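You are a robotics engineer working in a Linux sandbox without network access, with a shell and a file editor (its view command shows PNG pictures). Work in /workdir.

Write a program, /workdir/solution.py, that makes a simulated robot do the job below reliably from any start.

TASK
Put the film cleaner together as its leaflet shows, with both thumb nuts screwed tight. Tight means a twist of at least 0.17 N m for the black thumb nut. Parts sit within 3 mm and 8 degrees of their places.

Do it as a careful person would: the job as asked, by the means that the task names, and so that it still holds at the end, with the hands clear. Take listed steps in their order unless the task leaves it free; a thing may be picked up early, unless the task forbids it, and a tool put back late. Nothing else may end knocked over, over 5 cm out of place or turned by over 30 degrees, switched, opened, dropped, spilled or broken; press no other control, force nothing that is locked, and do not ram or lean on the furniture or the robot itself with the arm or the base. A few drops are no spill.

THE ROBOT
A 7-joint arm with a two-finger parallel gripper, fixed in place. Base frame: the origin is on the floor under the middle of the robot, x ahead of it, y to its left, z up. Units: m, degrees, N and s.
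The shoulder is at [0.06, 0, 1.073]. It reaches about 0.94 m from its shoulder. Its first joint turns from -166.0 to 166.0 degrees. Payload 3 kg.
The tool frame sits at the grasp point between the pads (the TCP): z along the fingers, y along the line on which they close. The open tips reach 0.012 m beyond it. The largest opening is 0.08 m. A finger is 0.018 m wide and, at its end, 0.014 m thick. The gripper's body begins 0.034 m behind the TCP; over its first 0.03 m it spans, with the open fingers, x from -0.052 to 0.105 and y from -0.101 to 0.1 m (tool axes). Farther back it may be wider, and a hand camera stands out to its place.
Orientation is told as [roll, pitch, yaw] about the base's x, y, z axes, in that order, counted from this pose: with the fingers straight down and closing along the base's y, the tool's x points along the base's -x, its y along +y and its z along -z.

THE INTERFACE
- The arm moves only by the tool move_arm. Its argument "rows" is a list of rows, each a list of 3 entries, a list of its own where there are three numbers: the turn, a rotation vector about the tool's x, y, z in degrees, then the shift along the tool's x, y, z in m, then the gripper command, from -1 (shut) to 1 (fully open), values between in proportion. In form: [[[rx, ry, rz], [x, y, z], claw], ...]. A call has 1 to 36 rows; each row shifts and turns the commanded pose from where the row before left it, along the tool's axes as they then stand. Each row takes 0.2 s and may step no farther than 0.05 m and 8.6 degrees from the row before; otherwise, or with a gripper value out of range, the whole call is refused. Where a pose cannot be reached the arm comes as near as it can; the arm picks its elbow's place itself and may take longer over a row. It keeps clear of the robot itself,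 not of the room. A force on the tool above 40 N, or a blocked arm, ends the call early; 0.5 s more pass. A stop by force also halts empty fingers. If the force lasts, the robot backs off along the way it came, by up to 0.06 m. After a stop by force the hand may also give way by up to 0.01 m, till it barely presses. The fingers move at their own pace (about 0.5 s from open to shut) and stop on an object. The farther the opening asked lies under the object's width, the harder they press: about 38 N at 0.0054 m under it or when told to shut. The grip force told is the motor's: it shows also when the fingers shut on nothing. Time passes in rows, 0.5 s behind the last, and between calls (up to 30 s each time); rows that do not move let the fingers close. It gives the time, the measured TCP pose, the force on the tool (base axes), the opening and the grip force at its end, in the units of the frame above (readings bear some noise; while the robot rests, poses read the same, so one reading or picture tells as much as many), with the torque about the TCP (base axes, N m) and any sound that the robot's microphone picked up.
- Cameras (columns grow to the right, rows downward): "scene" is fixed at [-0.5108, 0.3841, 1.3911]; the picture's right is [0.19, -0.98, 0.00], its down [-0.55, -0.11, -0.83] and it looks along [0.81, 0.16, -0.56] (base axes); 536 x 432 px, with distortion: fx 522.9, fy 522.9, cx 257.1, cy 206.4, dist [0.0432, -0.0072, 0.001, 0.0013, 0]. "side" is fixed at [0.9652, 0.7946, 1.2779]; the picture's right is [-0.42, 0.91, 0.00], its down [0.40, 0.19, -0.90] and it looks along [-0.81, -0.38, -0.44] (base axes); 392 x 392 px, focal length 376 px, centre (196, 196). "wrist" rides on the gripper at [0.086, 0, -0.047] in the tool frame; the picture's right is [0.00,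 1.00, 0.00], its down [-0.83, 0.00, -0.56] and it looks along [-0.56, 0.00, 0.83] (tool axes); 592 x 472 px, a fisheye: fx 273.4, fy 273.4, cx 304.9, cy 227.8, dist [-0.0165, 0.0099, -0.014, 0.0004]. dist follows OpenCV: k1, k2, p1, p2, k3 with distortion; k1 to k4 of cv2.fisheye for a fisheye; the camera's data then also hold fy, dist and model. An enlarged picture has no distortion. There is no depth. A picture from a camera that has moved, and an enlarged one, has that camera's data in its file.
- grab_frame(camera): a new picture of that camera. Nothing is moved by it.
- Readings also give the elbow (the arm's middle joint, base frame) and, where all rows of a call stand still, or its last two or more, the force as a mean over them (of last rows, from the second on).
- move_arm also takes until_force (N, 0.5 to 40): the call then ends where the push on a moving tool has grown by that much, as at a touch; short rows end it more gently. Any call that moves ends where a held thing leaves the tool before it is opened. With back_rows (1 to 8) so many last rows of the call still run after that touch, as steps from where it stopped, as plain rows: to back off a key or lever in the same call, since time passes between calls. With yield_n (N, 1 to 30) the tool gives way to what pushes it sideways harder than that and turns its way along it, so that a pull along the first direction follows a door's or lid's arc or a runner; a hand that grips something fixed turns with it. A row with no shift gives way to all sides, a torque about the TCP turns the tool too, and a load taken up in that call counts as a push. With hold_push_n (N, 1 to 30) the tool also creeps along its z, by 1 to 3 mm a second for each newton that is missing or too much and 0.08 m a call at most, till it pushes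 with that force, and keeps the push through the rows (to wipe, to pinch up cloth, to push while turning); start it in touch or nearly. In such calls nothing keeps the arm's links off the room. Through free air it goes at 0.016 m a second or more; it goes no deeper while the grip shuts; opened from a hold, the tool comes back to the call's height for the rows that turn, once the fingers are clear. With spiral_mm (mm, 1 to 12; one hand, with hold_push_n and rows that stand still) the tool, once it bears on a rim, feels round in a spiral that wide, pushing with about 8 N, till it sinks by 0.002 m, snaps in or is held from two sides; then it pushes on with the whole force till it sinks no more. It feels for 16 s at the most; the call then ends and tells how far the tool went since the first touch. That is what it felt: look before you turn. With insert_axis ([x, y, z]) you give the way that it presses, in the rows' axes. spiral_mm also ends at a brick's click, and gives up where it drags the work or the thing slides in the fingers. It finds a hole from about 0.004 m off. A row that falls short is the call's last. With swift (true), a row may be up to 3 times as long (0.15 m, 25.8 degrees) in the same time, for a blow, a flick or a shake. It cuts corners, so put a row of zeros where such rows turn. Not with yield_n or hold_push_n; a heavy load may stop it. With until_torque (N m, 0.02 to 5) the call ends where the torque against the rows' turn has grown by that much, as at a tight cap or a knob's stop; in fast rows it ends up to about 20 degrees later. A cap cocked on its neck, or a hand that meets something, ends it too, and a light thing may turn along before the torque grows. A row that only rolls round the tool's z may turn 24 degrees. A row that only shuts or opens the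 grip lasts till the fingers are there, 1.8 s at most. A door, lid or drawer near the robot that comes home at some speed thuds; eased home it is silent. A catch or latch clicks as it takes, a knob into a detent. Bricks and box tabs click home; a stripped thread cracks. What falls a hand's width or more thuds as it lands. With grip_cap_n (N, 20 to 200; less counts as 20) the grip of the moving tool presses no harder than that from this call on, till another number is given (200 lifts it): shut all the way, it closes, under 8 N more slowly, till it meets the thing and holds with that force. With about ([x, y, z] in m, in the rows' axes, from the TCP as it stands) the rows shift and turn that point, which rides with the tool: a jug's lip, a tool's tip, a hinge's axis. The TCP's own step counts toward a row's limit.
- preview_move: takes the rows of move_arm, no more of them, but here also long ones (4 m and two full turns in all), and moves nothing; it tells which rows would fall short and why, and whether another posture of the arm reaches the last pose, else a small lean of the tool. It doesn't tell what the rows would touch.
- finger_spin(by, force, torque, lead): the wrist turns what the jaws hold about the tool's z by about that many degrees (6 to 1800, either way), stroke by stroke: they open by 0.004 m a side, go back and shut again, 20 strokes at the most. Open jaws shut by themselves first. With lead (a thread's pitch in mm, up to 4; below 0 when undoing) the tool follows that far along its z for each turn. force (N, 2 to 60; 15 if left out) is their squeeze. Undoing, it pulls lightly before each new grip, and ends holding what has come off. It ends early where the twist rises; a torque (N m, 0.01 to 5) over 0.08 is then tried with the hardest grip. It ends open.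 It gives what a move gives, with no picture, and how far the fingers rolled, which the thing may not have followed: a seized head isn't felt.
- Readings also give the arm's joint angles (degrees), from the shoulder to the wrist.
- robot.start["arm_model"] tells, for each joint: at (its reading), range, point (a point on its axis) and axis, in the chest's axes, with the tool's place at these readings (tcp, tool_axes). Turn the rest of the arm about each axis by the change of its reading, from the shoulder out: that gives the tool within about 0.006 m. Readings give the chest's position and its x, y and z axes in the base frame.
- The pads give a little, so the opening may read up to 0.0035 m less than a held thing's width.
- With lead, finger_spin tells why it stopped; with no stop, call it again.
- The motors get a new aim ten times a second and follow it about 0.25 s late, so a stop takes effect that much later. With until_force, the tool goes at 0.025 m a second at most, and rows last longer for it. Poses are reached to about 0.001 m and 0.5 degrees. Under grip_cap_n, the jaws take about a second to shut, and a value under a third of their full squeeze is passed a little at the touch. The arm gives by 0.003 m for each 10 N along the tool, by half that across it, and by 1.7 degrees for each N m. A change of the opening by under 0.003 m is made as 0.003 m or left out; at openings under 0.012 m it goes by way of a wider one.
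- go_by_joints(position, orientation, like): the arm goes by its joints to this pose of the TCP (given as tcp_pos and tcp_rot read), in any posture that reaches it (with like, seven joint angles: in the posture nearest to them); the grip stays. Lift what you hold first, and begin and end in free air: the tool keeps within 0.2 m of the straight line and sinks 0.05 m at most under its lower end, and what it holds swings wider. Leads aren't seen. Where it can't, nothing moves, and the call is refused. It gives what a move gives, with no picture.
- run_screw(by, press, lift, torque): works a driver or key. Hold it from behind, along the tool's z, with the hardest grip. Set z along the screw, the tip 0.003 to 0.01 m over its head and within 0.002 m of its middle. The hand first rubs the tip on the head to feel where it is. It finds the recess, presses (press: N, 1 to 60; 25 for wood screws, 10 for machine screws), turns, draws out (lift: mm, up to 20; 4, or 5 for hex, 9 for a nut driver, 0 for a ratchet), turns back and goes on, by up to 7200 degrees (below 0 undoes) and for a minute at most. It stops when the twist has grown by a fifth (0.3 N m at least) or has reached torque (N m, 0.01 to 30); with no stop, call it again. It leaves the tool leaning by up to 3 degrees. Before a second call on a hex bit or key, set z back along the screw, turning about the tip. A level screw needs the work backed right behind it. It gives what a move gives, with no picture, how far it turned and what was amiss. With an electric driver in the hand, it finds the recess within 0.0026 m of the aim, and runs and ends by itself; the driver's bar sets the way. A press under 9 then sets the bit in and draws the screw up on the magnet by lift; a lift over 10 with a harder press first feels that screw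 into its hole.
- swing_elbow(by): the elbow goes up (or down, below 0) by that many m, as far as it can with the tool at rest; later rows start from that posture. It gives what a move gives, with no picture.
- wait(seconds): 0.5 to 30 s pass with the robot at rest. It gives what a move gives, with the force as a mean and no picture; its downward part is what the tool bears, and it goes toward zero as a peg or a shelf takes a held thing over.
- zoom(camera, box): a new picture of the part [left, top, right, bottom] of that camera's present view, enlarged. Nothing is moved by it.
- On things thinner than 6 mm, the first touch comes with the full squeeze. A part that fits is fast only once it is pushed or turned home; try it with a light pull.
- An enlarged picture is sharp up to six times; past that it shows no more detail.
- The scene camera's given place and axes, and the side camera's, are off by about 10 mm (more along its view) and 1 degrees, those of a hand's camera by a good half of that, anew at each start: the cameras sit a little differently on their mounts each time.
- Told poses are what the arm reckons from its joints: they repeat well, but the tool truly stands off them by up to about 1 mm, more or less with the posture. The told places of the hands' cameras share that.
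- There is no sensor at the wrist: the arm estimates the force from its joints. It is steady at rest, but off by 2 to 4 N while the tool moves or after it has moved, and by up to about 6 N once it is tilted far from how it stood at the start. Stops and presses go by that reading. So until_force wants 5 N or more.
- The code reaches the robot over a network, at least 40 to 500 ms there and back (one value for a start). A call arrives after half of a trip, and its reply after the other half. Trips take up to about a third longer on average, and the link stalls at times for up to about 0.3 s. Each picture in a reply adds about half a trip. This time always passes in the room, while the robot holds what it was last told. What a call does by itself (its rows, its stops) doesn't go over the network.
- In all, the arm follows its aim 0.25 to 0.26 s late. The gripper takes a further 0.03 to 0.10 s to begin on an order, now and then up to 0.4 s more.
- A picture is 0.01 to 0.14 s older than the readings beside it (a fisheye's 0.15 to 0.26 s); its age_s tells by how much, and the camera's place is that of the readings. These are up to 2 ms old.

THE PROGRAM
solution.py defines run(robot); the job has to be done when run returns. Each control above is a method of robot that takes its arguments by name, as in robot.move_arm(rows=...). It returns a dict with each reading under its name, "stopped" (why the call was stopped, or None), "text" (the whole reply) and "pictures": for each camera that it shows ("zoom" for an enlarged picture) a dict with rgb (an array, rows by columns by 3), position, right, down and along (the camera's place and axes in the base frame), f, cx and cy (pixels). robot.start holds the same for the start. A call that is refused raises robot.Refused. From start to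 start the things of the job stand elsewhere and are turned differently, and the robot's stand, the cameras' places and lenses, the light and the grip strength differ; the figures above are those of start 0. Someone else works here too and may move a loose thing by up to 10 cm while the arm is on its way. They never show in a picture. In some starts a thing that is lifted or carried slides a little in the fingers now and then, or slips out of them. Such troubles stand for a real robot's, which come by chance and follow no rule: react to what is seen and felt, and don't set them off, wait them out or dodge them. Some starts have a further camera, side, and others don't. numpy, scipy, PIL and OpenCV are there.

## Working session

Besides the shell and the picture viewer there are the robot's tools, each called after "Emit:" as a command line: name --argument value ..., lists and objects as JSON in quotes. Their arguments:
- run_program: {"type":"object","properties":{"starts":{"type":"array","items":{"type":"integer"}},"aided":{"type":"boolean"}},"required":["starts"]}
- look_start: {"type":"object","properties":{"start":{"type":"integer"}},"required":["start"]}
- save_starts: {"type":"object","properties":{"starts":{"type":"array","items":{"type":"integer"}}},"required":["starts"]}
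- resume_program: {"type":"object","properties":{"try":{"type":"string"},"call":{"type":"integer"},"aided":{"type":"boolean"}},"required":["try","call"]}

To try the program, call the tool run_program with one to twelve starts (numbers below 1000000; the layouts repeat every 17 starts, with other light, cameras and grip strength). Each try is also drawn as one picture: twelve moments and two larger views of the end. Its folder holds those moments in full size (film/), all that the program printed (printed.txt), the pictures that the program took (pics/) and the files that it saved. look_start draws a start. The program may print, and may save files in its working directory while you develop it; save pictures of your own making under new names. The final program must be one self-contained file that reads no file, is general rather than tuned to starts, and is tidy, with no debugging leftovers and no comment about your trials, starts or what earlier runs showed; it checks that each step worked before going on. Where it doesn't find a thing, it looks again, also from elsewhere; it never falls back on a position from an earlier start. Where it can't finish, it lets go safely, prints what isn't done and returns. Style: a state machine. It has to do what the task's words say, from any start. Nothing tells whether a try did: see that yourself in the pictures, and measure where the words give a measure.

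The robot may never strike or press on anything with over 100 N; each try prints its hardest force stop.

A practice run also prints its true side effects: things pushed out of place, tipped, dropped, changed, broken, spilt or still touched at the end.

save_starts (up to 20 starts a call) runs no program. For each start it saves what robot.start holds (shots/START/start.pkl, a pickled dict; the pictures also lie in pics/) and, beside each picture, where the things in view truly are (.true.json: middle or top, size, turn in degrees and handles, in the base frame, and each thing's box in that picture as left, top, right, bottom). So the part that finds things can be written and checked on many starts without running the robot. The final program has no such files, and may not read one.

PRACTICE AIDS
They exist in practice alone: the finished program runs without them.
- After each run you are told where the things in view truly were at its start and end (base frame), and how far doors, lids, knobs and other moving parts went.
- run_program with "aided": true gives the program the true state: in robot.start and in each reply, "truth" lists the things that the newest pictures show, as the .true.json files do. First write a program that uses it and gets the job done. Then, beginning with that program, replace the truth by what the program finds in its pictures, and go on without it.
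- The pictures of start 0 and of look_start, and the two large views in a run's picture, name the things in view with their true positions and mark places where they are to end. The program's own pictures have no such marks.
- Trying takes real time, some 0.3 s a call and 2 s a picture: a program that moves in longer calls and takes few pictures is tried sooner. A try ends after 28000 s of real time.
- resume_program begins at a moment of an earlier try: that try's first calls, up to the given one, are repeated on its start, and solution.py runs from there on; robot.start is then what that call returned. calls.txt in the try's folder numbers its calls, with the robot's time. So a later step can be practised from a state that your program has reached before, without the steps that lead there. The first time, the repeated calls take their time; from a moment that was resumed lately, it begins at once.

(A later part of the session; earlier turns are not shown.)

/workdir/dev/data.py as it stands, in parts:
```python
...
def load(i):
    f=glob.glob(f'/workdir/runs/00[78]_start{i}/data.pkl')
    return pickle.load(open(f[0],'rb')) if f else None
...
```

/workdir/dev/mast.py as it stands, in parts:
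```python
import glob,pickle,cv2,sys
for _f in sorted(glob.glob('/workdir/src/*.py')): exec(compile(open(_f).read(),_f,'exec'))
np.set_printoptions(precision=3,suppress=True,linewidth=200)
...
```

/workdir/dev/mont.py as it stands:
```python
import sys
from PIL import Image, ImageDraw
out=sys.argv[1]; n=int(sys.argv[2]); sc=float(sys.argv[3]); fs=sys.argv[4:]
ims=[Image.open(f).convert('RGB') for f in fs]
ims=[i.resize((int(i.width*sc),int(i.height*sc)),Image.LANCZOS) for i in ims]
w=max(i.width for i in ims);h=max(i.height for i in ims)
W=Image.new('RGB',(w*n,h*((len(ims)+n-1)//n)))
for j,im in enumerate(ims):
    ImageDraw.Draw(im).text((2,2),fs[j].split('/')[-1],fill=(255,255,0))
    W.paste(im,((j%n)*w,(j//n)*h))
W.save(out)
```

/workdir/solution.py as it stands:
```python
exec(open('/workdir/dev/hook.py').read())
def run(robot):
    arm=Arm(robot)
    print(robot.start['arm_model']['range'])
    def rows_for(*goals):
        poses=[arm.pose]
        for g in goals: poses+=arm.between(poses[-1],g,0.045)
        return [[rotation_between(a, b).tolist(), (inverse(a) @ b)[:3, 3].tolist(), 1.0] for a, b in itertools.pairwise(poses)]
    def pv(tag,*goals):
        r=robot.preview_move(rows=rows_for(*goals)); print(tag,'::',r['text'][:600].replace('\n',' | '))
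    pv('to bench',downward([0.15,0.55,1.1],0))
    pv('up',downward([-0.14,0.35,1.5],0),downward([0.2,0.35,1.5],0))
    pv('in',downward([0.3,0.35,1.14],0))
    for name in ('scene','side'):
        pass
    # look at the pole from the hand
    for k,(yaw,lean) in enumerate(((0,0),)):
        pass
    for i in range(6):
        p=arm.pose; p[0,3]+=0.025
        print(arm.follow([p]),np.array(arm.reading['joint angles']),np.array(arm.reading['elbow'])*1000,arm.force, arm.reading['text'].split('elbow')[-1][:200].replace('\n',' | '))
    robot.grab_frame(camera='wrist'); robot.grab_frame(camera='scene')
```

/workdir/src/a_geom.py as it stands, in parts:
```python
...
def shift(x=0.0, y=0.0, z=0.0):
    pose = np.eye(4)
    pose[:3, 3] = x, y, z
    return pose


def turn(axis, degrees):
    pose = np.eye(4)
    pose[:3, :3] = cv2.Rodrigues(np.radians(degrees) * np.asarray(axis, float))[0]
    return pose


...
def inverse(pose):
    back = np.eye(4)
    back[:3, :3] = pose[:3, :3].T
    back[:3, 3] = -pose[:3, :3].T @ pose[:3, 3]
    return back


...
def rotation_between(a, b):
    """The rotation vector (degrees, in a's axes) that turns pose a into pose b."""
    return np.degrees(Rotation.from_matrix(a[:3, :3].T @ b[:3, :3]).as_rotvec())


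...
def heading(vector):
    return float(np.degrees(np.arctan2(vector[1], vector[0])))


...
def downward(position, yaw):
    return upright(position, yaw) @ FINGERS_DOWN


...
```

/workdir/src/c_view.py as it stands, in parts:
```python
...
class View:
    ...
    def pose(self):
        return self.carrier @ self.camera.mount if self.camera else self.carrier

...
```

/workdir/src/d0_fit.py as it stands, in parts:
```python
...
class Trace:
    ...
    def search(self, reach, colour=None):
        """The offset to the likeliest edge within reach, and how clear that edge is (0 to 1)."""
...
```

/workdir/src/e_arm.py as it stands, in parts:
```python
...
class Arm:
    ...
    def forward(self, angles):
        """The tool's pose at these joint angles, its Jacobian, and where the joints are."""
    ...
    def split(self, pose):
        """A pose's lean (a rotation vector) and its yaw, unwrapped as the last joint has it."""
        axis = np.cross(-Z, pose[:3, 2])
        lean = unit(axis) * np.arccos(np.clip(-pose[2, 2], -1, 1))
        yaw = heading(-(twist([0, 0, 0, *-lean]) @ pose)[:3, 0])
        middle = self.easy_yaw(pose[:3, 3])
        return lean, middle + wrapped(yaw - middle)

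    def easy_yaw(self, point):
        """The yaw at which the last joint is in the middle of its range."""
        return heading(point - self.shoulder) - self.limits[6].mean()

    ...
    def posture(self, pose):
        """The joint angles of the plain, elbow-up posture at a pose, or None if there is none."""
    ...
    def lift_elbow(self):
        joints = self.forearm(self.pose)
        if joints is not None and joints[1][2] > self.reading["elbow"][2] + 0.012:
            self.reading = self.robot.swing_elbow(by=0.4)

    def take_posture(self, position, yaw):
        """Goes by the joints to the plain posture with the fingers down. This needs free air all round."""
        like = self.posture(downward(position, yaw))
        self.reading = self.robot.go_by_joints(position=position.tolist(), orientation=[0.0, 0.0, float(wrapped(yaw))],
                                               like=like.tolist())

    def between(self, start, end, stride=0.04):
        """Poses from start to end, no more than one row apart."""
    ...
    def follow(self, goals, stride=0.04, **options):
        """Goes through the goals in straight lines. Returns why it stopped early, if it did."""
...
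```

Emit:
resume_program --try "027_start51" --call 4

```text
start 51: the program ran to its end; ended at 11 s after 11 calls; force stops 0; side effects: none; picture: runs/031_start51/film.png
truly, at the start (base frame, m): white adhesive roll middle [0.416, 0.41, 0.753], turned 164.0 degrees; blue tacky roll middle [0.206, 0.491, 0.751], turned 61.0 degrees; blue tacky roll middle [0.046, 0.614, 0.751], turned -174.0 degrees; white adhesive roll middle [0.263, 0.729, 0.753], turned 165.0 degrees; red pressure block middle [0.132, 0.715, 0.752], turned -130.0 degrees; red pressure block middle [0.411, 0.763, 0.752], turned -79.0 degrees; yellow bridge middle [0.104, 0.648, 0.744], turned 8.0 degrees; black thumb nut middle [0.242, 0.405, 0.747], turned -66.0 degrees; black thumb nut middle [0.367, 0.694, 0.747], turned 90.0 degrees; purple blade fuse middle [-0.135, 0.414, 0.755], turned 0.0 degrees; purple blade fuse middle [-0.135, 0.448, 0.755], turned 0.0 degrees; purple blade fuse middle [-0.135, 0.482, 0.755], turned 0.0 degrees; brass thumb nut middle [-0.225, 0.41, 0.747], turned 0.0 degrees; purple blade fuse middle [-0.135, 0.516, 0.755], turned 0.0 degrees; brass thumb nut middle [-0.295, 0.41, 0.747], turned 0.0 degrees; green driver card middle [-0.122, 0.571, 0.766], turned 0.0 degrees
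truly, at the end (base frame, m): white adhesive roll middle [0.416, 0.41, 0.753], turned 164.0 degrees; blue tacky roll middle [0.206, 0.491, 0.751], turned 61.0 degrees; blue tacky roll middle [0.046, 0.614, 0.751], turned -174.0 degrees; white adhesive roll middle [0.263, 0.729, 0.753], turned 165.0 degrees; red pressure block middle [0.132, 0.715, 0.752], turned -130.0 degrees; red pressure block middle [0.411, 0.763, 0.752], turned -79.0 degrees; yellow bridge middle [0.104, 0.648, 0.744], turned 8.0 degrees; black thumb nut middle [0.242, 0.405, 0.747], turned -66.0 degrees; black thumb nut middle [0.367, 0.694, 0.747], turned 90.0 degrees; purple blade fuse middle [-0.135, 0.414, 0.755], turned 0.0 degrees; purple blade fuse middle [-0.135, 0.448, 0.755], turned 0.0 degrees; purple blade fuse middle [-0.135, 0.482, 0.755], turned 0.0 degrees; purple blade fuse middle [-0.135, 0.516, 0.755], turned 0.0 degrees; brass thumb nut middle [-0.225, 0.41, 0.747], turned 0.0 degrees; green driver card middle [-0.122, 0.571, 0.766], turned 0.0 degrees
[[-164.0, 164.0], [-99.0, 99.0], [-164.0, 164.0], [6.0, 174.0], [-164.0, 164.0], [-33.0, 179.0], [-209.0, 119.0]]
to bench :: would fall short: row 2, 4, 5, 6, 7, 8 (row 2: the arm would meet the robot's body; short by 0.011 m and 0.0 degrees; another posture of the arm reaches the last pose)
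up :: would fall short: row 2, 3, 4, 5, 6, 7, 8, 10, 11, 12, 13, 14, 15, 16 (row 2: the arm would meet the robot's body; short by 0.007 m and 0.0 degrees; another posture of the arm reaches the last pose)
in :: would fall short: row 3, 4, 5, 6, 7, 8, 9, 10 (row 3: the arm would meet the robot's body; short by 0.044 m and 0.0 degrees; another posture of the arm reaches the last pose)
None [ 54.6 -48.6  47.2 135.4  33.7  83.6  85.9] [-105.0 -128.1 1324.1] [-1.3 -0.8  0.2] : [-0.105, -0.1281, 1.3241] | joints allow a turn about the tool's z of: [60.0, 0.0] | chest position: [0.0001, 0.0, 1.073] | chest axes: [[1.0, 0.0, 0.0], [0.0, 1.0, 0.0], [0.0, 0.0, 1.0]]
None [ 47.0 -54.7  48.4 136.4  37.7  87.5  78.1] [-140.0 -123.0 1300.0] [ 0.3 -1.3  0.8] : [-0.14, -0.123, 1.3] | joints allow a turn about the tool's z of: [60.0, 0.0] | chest position: [0.0001, 0.0, 1.073] | chest axes: [[1.0, 0.0, 0.0], [0.0, 1.0, 0.0], [0.0, 0.0, 1.0]]
None [ 39.3 -60.8  49.2 137.0  41.4  92.0  70.5] [-173.1 -110.0 1274.0] [-1.7 -1.1  1.5] : [-0.1731, -0.11, 1.274] | joints allow a turn about the tool's z of: [70.0, 0.0] | chest position: [0.0001, 0.0, 1.073] | chest axes: [[1.0, 0.0, 0.0], [0.0, 1.0, 0.0], [0.0, 0.0, 1.0]]
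it fell short [ 26.8 -72.5  50.5 136.3  48.8 101.7  59.9] [-223.8  -72.1 1218.1] [-0.8 -0.6  0.5] : [-0.2238, -0.0721, 1.2181] | out of reach, approached as far as the arm can: row 1 (row 1: the arm would meet the robot's body; short by 0.008 m and 0.0 degrees) | joints allow a turn about the tool's z
it fell short [ 26.9 -72.5  50.5 136.3  48.7 101.7  60.0] [-223.0  -72.0 1218.1] [-0.7 -0.7  0.6] : [-0.223, -0.072, 1.2181] | out of reach, approached as far as the arm can: row 1 (row 1: the arm would meet the robot's body; short by 0.025 m and 0.0 degrees) | joints allow a turn about the tool's z o
it fell short [ 26.9 -72.5  50.5 136.3  48.7 101.7  60.0] [-223.0  -72.0 1218.1] [-0.7 -0.7  0.7] : [-0.223, -0.072, 1.2181] | out of reach, approached as far as the arm can: row 1 (row 1: the arm would meet the robot's body; short by 0.025 m and 0.0 degrees) | joints allow a turn about the tool's z o
```

```bash
cd /workdir && cat > dev/x_post.py <<'E'
exec(open('/workdir/dev/hook.py').read())
def run(robot):
    arm=Arm(robot)
    def go(*g):
        print(arm.follow(g),np.array(arm.reading['joint angles']),np.array(arm.reading['elbow'])*1000,np.array(arm.reading['tcp_pos'])*1000,arm.reading['tcp_rot'])
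        robot.grab_frame(camera='wrist')
    p=np.array([-0.30,0.50,1.15])
    go(downward(p,0))
    go(downward(p,-60))
    for lean in (30,55,80):
        go(shift(*p)@turn(Z,-60)@turn(Y,-lean)@FINGERS_DOWN)
E
cp dev/x_post.py solution.py
```

```text
(no output)
```

Emit:
resume_program --try "027_start51" --call 4

```text
start 51: the program ran to its end; ended at 20 s after 11 calls; force stops 0; side effects: none; picture: runs/032_start51/film.png
truly, at the start (base frame, m): white adhesive roll middle [0.416, 0.41, 0.753], turned 164.0 degrees; blue tacky roll middle [0.206, 0.491, 0.751], turned 61.0 degrees; blue tacky roll middle [0.046, 0.614, 0.751], turned -174.0 degrees; white adhesive roll middle [0.263, 0.729, 0.753], turned 165.0 degrees; red pressure block middle [0.132, 0.715, 0.752], turned -130.0 degrees; red pressure block middle [0.411, 0.763, 0.752], turned -79.0 degrees; yellow bridge middle [0.104, 0.648, 0.744], turned 8.0 degrees; black thumb nut middle [0.242, 0.405, 0.747], turned -66.0 degrees; black thumb nut middle [0.367, 0.694, 0.747], turned 90.0 degrees; purple blade fuse middle [-0.135, 0.414, 0.755], turned 0.0 degrees; purple blade fuse middle [-0.135, 0.448, 0.755], turned 0.0 degrees; purple blade fuse middle [-0.135, 0.482, 0.755], turned 0.0 degrees; brass thumb nut middle [-0.225, 0.41, 0.747], turned 0.0 degrees; purple blade fuse middle [-0.135, 0.516, 0.755], turned 0.0 degrees; brass thumb nut middle [-0.295, 0.41, 0.747], turned 0.0 degrees; green driver card middle [-0.122, 0.571, 0.766], turned 0.0 degrees
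truly, at the end (base frame, m): white adhesive roll middle [0.416, 0.41, 0.753], turned 164.0 degrees; blue tacky roll middle [0.206, 0.491, 0.751], turned 61.0 degrees; blue tacky roll middle [0.046, 0.614, 0.751], turned -174.0 degrees; white adhesive roll middle [0.263, 0.729, 0.753], turned 165.0 degrees; red pressure block middle [0.132, 0.715, 0.752], turned -130.0 degrees; red pressure block middle [0.411, 0.763, 0.752], turned -79.0 degrees; yellow bridge middle [0.104, 0.648, 0.744], turned 8.0 degrees; black thumb nut middle [0.242, 0.405, 0.747], turned -66.0 degrees; black thumb nut middle [0.367, 0.694, 0.747], turned 90.0 degrees; brass thumb nut middle [-0.295, 0.41, 0.747], turned 0.0 degrees; brass thumb nut middle [-0.225, 0.41, 0.747], turned 0.0 degrees; green driver card middle [-0.122, 0.571, 0.766], turned 0.0 degrees; purple blade fuse middle [-0.135, 0.516, 0.755], turned 0.0 degrees; purple blade fuse middle [-0.135, 0.482, 0.755], turned 0.0 degrees; purple blade fuse middle [-0.135, 0.448, 0.755], turned 0.0 degrees; green driver card middle [-0.122, 0.605, 0.766], turned 0.0 degrees
None [  8.4 -56.8  80.3  89.9  56.4  98.3  93.2] [-206.0   42.9 1258.1] [-299.4  500.0 1150.3] [-0.1, 0.0, -0.1]
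None [  10.0  -48.2   86.2   91.0   48.4   92.2 -203.4] [-182.9   40.9 1288.1] [-299.8  500.0 1150.1] [-0.3, 0.1, -59.9]
it fell short [   4.1  -49.5   88.9   84.1   47.4  100.0 -202.4] [-184.9   65.0 1279.0] [-299.7  500.1 1149.9] [0.2, -5.8, -59.9]
it fell short [   4.1  -49.5   88.9   84.0   47.4  100.0 -202.4] [-184.9   65.0 1279.0] [-299.9  500.1 1150.0] [0.2, -5.8, -59.9]
it fell short [   4.1  -49.5   88.9   84.0   47.4  100.0 -202.4] [-184.9   65.0 1279.0] [-299.9  500.1 1149.9] [0.2, -5.8, -59.9]
```

```bash
cd /workdir && ls runs/032_start51/pics; python3 dev/mont.py /tmp/m.png 3 1.0 $(ls runs/032_start51/pics/*wrist.png | tail -5 | head -3) runs/032_start51/film/0[3]* runs/032_start51/film/11*
```

```text
007_wrist.json
007_wrist.png
011_wrist.json
011_wrist.png
013_wrist.json
013_wrist.png
015_wrist.json
015_wrist.png
018_wrist.json
018_wrist.png
```

View /tmp/m.png

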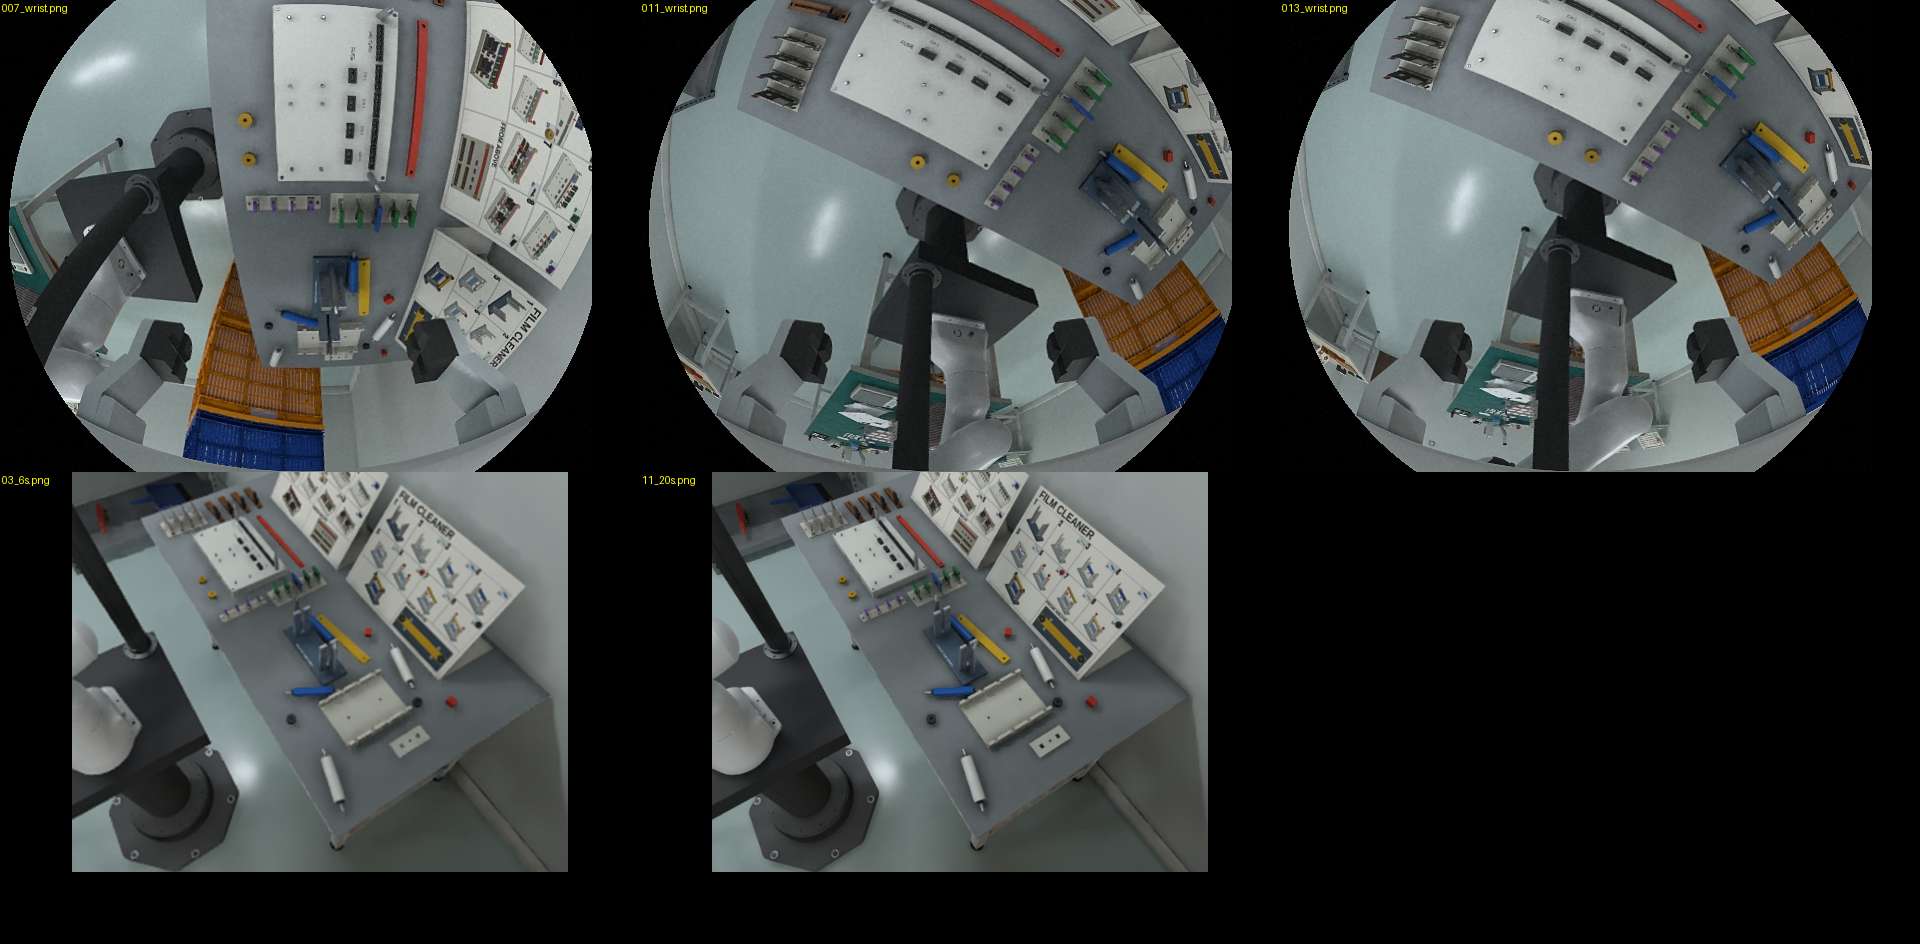

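```bash
cd /workdir && export OMP_NUM_THREADS=1 && cat > /tmp/fit.py <<'E'
import glob,pickle,cv2,sys,json,re
for _f in sorted(glob.glob('/workdir/src/*.py')): exec(compile(open(_f).read(),_f,'exec'))
np.set_printoptions(precision=3,suppress=True,linewidth=200)
class R: start=pickle.load(open('shots/101/start.pkl','rb'))
arm=Arm(R)
Q=[np.array([float(x) for x in re.search(r'\[(.*?)\]',l).group(1).split()]) for l in open('runs/027_start51/joints.txt')]
Q+=[np.array(q) for q in ([54.6,-48.6,47.2,135.4,33.7,83.6,85.9],[47.0,-54.7,48.4,136.4,37.7,87.5,78.1],[39.3,-60.8,49.2,137.0,41.4,92.0,70.5],[26.8,-72.5,50.5,136.3,48.8,101.7,59.9],[8.4,-56.8,80.3,89.9,56.4,98.3,93.2],[10.0,-48.2,86.2,91.0,48.4,92.2,-203.4],[4.1,-49.5,88.9,84.1,47.4,100.0,-202.4])]
def caps(q,s=1):
    T,J,p=arm.forward(q); ax=J[3:].T
    w=p[5]; f=ax[4]; e=w-0.384*f
    return [(p[1],p[2],.06),(p[3]-.06*ax[3],p[3]+.06*ax[3],.06),(e,w-.24*f,.057),(w-.22*f+s*.05*ax[5],w-.06*f+s*.09*ax[5],.025),(w,w+s*.08*ax[5],.05),(p[6],p[6]-.08*ax[6],.045)]
im=np.full((900,900,3),255,np.uint8)
px=lambda p:(int((p[0]+.5)*1000),int((.6-p[1])*1000))
for q in Q:
    for a,b,r in caps(q): cv2.line(im,px(a),px(b),(200,200,200),int(2000*r))
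for a,b,r in caps(Q[0]): cv2.line(im,px(a),px(b),(150,150,255),int(2000*r))
for g in np.arange(-.5,.61,.1): cv2.line(im,px((g,-1)),px((g,1)),(0,160,0)); cv2.line(im,px((-1,g)),px((1,g)),(0,160,0)); cv2.putText(im,f'{g:.1f}',px((g,-.28)),0,.5,(0,0,0)); cv2.putText(im,f'{g:.1f}',px((-.49,g)),0,.5,(0,0,0))
cv2.circle(im,px((-.166,.17)),22,(0,0,0),-1)
cv2.imwrite('/tmp/m.png',im)
for q in Q[:1]+Q[-7:]: print(q,[np.round(c[0],2) for c in caps(q)][2:5])
E
python3 /tmp/fit.py
```

```text
[ 63.9 -41.4  44.5 134.4  28.2  79.3  94.6] [array([-0.1 , -0.11,  1.42]), array([-0.17,  0.04,  1.39]), array([-0.13,  0.26,  1.35])]
[ 54.6 -48.6  47.2 135.4  33.7  83.6  85.9] [array([-0.15, -0.12,  1.39]), array([-0.19,  0.05,  1.37]), array([-0.12,  0.26,  1.35])]
[ 47.  -54.7  48.4 136.4  37.7  87.5  78.1] [array([-0.19, -0.11,  1.37]), array([-0.2 ,  0.06,  1.36]), array([-0.11,  0.27,  1.35])]
[ 39.3 -60.8  49.2 137.   41.4  92.   70.5] [array([-0.22, -0.09,  1.34]), array([-0.22,  0.08,  1.34]), array([-0.1 ,  0.27,  1.35])]
[ 26.8 -72.5  50.5 136.3  48.8 101.7  59.9] [array([-0.28, -0.05,  1.27]), array([-0.25,  0.11,  1.3 ]), array([-0.09,  0.27,  1.35])]
[  8.4 -56.8  80.3  89.9  56.4  98.3  93.2] [array([-0.27,  0.03,  1.3 ]), array([-0.33,  0.19,  1.33]), array([-0.3 ,  0.41,  1.36])]
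[  10.   -48.2   86.2   91.    48.4   92.2 -203.4] [array([-0.24,  0.03,  1.34]), array([-0.31,  0.19,  1.35]), array([-0.29,  0.41,  1.36])]
[   4.1  -49.5   88.9   84.1   47.4  100.  -202.4] [array([-0.25,  0.05,  1.33]), array([-0.32,  0.21,  1.34]), array([-0.3 ,  0.43,  1.36])]
```

View /tmp/m.png

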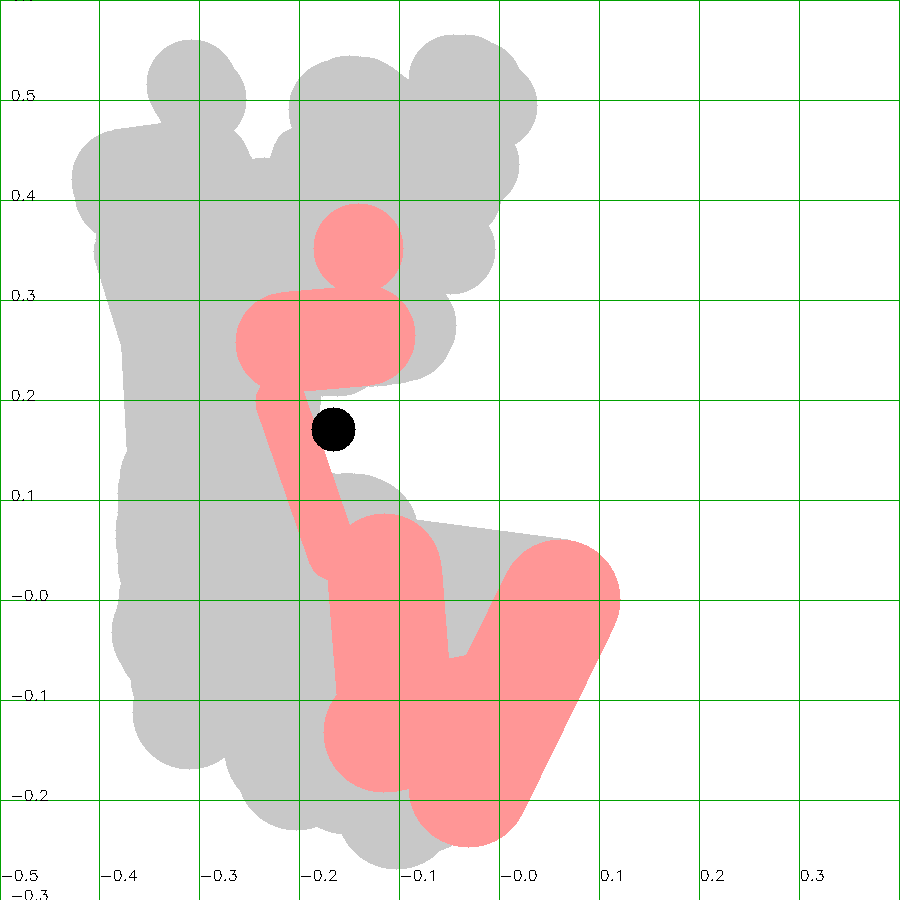

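```bash
cd /workdir
cat > dev/x_post.py <<'E'
exec(open('/workdir/dev/hook.py').read())
def run(robot):
    arm=Arm(robot)
    def show(*t): print(*t,np.array(arm.reading['joint angles']),np.array(arm.reading['elbow'])*1000,np.array(arm.reading['tcp_pos'])*1000,arm.reading['tcp_rot'],arm.force)
    def ring(b,r,h):
        p=arm.shoulder+[*r*turn(Z,b)[:2,0],h]; return downward(p,arm.easy_yaw(p))
    def pv(tag,*goals):
        poses=[arm.pose]
        for g in goals: poses+=arm.between(poses[-1],g,0.045)
        r=robot.preview_move(rows=[[rotation_between(a, b).tolist(), (inverse(a) @ b)[:3, 3].tolist(), 1.0] for a, b in itertools.pairwise(poses)]); print(tag,'::',{k:v for k,v in r.items() if k!='pictures'})
    pv('front',ring(60,0.5,0.05))
    b=heading(arm.pose[:3,3]-arm.shoulder)
    for w in ((b+5,0.6,0.08),(150,0.55,0.12),(175,0.48,0.2),(175,0.25,0.25),(175,0.05,0.25)):
        show(w,arm.follow([ring(*w)])); arm.lift_elbow(); show('  lifted')
    robot.grab_frame(camera='wrist')
    for w in ((60,0.05,0.25),):
        p=ring(*w)[:3,3]; print('like',arm.posture(ring(*w)))
        try: arm.take_posture(p,arm.easy_yaw(p)); show('joints')
        except robot.Refused as e: print('refused',e)
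    robot.grab_frame(camera='wrist')
    show('out',arm.follow([ring(60,0.3,0.2),ring(60,0.5,0.05)]))
    pv('front',ring(90,0.5,0.05))
E
cp dev/x_post.py solution.py
```

```text
(no output)
```

Emit:
resume_program --try "027_start51" --call 4

```text
start 51: the program ran to its end; ended at 29 s after 13 calls; force stops 0; side effects: none; picture: runs/033_start51/film.png
truly, at the start (base frame, m): white adhesive roll middle [0.416, 0.41, 0.753], turned 164.0 degrees; blue tacky roll middle [0.206, 0.491, 0.751], turned 61.0 degrees; blue tacky roll middle [0.046, 0.614, 0.751], turned -174.0 degrees; white adhesive roll middle [0.263, 0.729, 0.753], turned 165.0 degrees; red pressure block middle [0.132, 0.715, 0.752], turned -130.0 degrees; red pressure block middle [0.411, 0.763, 0.752], turned -79.0 degrees; yellow bridge middle [0.104, 0.648, 0.744], turned 8.0 degrees; black thumb nut middle [0.242, 0.405, 0.747], turned -66.0 degrees; black thumb nut middle [0.367, 0.694, 0.747], turned 90.0 degrees; purple blade fuse middle [-0.135, 0.414, 0.755], turned 0.0 degrees; purple blade fuse middle [-0.135, 0.448, 0.755], turned 0.0 degrees; purple blade fuse middle [-0.135, 0.482, 0.755], turned 0.0 degrees; brass thumb nut middle [-0.225, 0.41, 0.747], turned 0.0 degrees; purple blade fuse middle [-0.135, 0.516, 0.755], turned 0.0 degrees; brass thumb nut middle [-0.295, 0.41, 0.747], turned 0.0 degrees; green driver card middle [-0.122, 0.571, 0.766], turned 0.0 degrees
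truly, at the end (base frame, m): white adhesive roll middle [0.416, 0.41, 0.753], turned 164.0 degrees; blue tacky roll middle [0.206, 0.491, 0.751], turned 61.0 degrees; blue tacky roll middle [0.046, 0.614, 0.751], turned -174.0 degrees; white adhesive roll middle [0.263, 0.729, 0.753], turned 165.0 degrees; red pressure block middle [0.132, 0.715, 0.752], turned -130.0 degrees; red pressure block middle [0.411, 0.763, 0.752], turned -79.0 degrees; yellow bridge middle [0.104, 0.648, 0.744], turned 8.0 degrees; black thumb nut middle [0.242, 0.405, 0.747], turned -66.0 degrees; black thumb nut middle [0.367, 0.694, 0.747], turned 90.0 degrees
front :: {'stopped': None, 'text': "would fall short: row 3, 4, 5, 6, 7, 8, 9, 10, 11, 13, 14, 15, 16 (row 3: the arm would meet the robot's body; short by 0.008 m and 2.0 degrees; another posture of the arm reaches the last pose)", 'would fall short': "row 3, 4, 5, 6, 7, 8, 9, 10, 11, 13, 14, 15, 16 (row 3: the arm would meet the robot's body; short by 0.008 m and 2.0 degrees; another posture of the arm reaches the last pose)"}
(124.84492590278587, 0.6, 0.08) None [ 12.6 -48.6  82.9  94.2  48.3  92.5 -75.4] [-182.9   30.0 1290.0] [-282.6  492.1 1154.1] [0.1, -0.1, 170.1] [ 1.6 -1.1  0.1]
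  lifted [ 12.6 -48.7  82.9  94.3  48.3  92.5 -75.1] [-183.0   29.9 1289.1] [-282.5  492.1 1153.9] [0.1, -0.1, 169.8] [ 1.7 -0.7  0.3]
(150, 0.55, 0.12) None [ 46.0 -50.8  71.5  99.8  47.9  97.8 -78.6] [-155.1 -110.0 1292.9] [-416.5  274.4 1192.3] [0.0, 0.0, -164.8] [ 0.7  0.7 -0.4]
  lifted [ 71.6  -9.7  73.4 103.3   9.4  79.8 -52.2] [ -24.0   -2.9 1387.9] [-416.0  274.8 1192.6] [0.0, 0.1, -164.8] [-0.8  0.0  0.7]
(175, 0.48, 0.2) None [ 99.0 -30.9  56.1 102.1  25.3  95.7 -66.2] [  12.0 -131.9 1367.9] [-418.7   41.8 1273.6] [-0.1, 0.1, -140.1] [ 1.1  0.0 -0.1]
  lifted [ 99.0 -30.9  56.1 102.1  25.3  95.7 -66.2] [  12.0 -131.9 1367.9] [-418.7   41.8 1273.6] [-0.1, 0.1, -140.1] [ 1.1  0.0 -0.1]
(175, 0.25, 0.25) None [116.6 -59.3  23.1 120.8  22.2 114.6 -81.5] [ 135.0 -223.1 1299.9] [-188.9   22.0 1322.4] [0.0, -0.3, -140.0] [-1.2  0.7  2.6]
  lifted [116.6 -59.3  23.1 120.8  22.2 114.6 -81.5] [ 135.0 -223.1 1299.9] [-188.9   22.0 1322.4] [0.0, -0.3, -140.0] [-1.2  0.7  2.6]
(175, 0.05, 0.25) None [124.3 -78.0   4.2 127.3   5.3 130.7 -91.3] [ 219.9 -244.1 1219.3] [   9.9    5.2 1323.9] [0.2, 0.1, -140.0] [ 0.3 -1.2  0.7]
  lifted [124.3 -78.0   4.2 127.3   5.3 130.7 -91.3] [ 219.9 -244.1 1219.3] [   9.9    5.2 1323.9] [0.2, 0.1, -140.0] [ 0.3 -1.2  0.7]
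like [ 60.0 -76.5  -0.0 128.1  -0.0 128.4 -45.0]
joints [ 60.0 -76.4   0.1 128.1  -0.1 128.4 -44.9] [ -84.1 -249.0 1227.1] [  85.0   43.2 1323.1] [-0.1, 0.2, 104.8] [-0.7 -0.4 -0.8]
out None [ 57.8 -10.1   2.2 122.2   0.7  67.9 -45.2] [  71.1   23.1 1399.0] [ 308.0  434.5 1123.5] [0.2, -0.2, 105.0] [ 0.6 -0.8 -0.3]
front :: {'stopped': None, 'text': 'every row is in reach', 'every row is in reach': ''}
```

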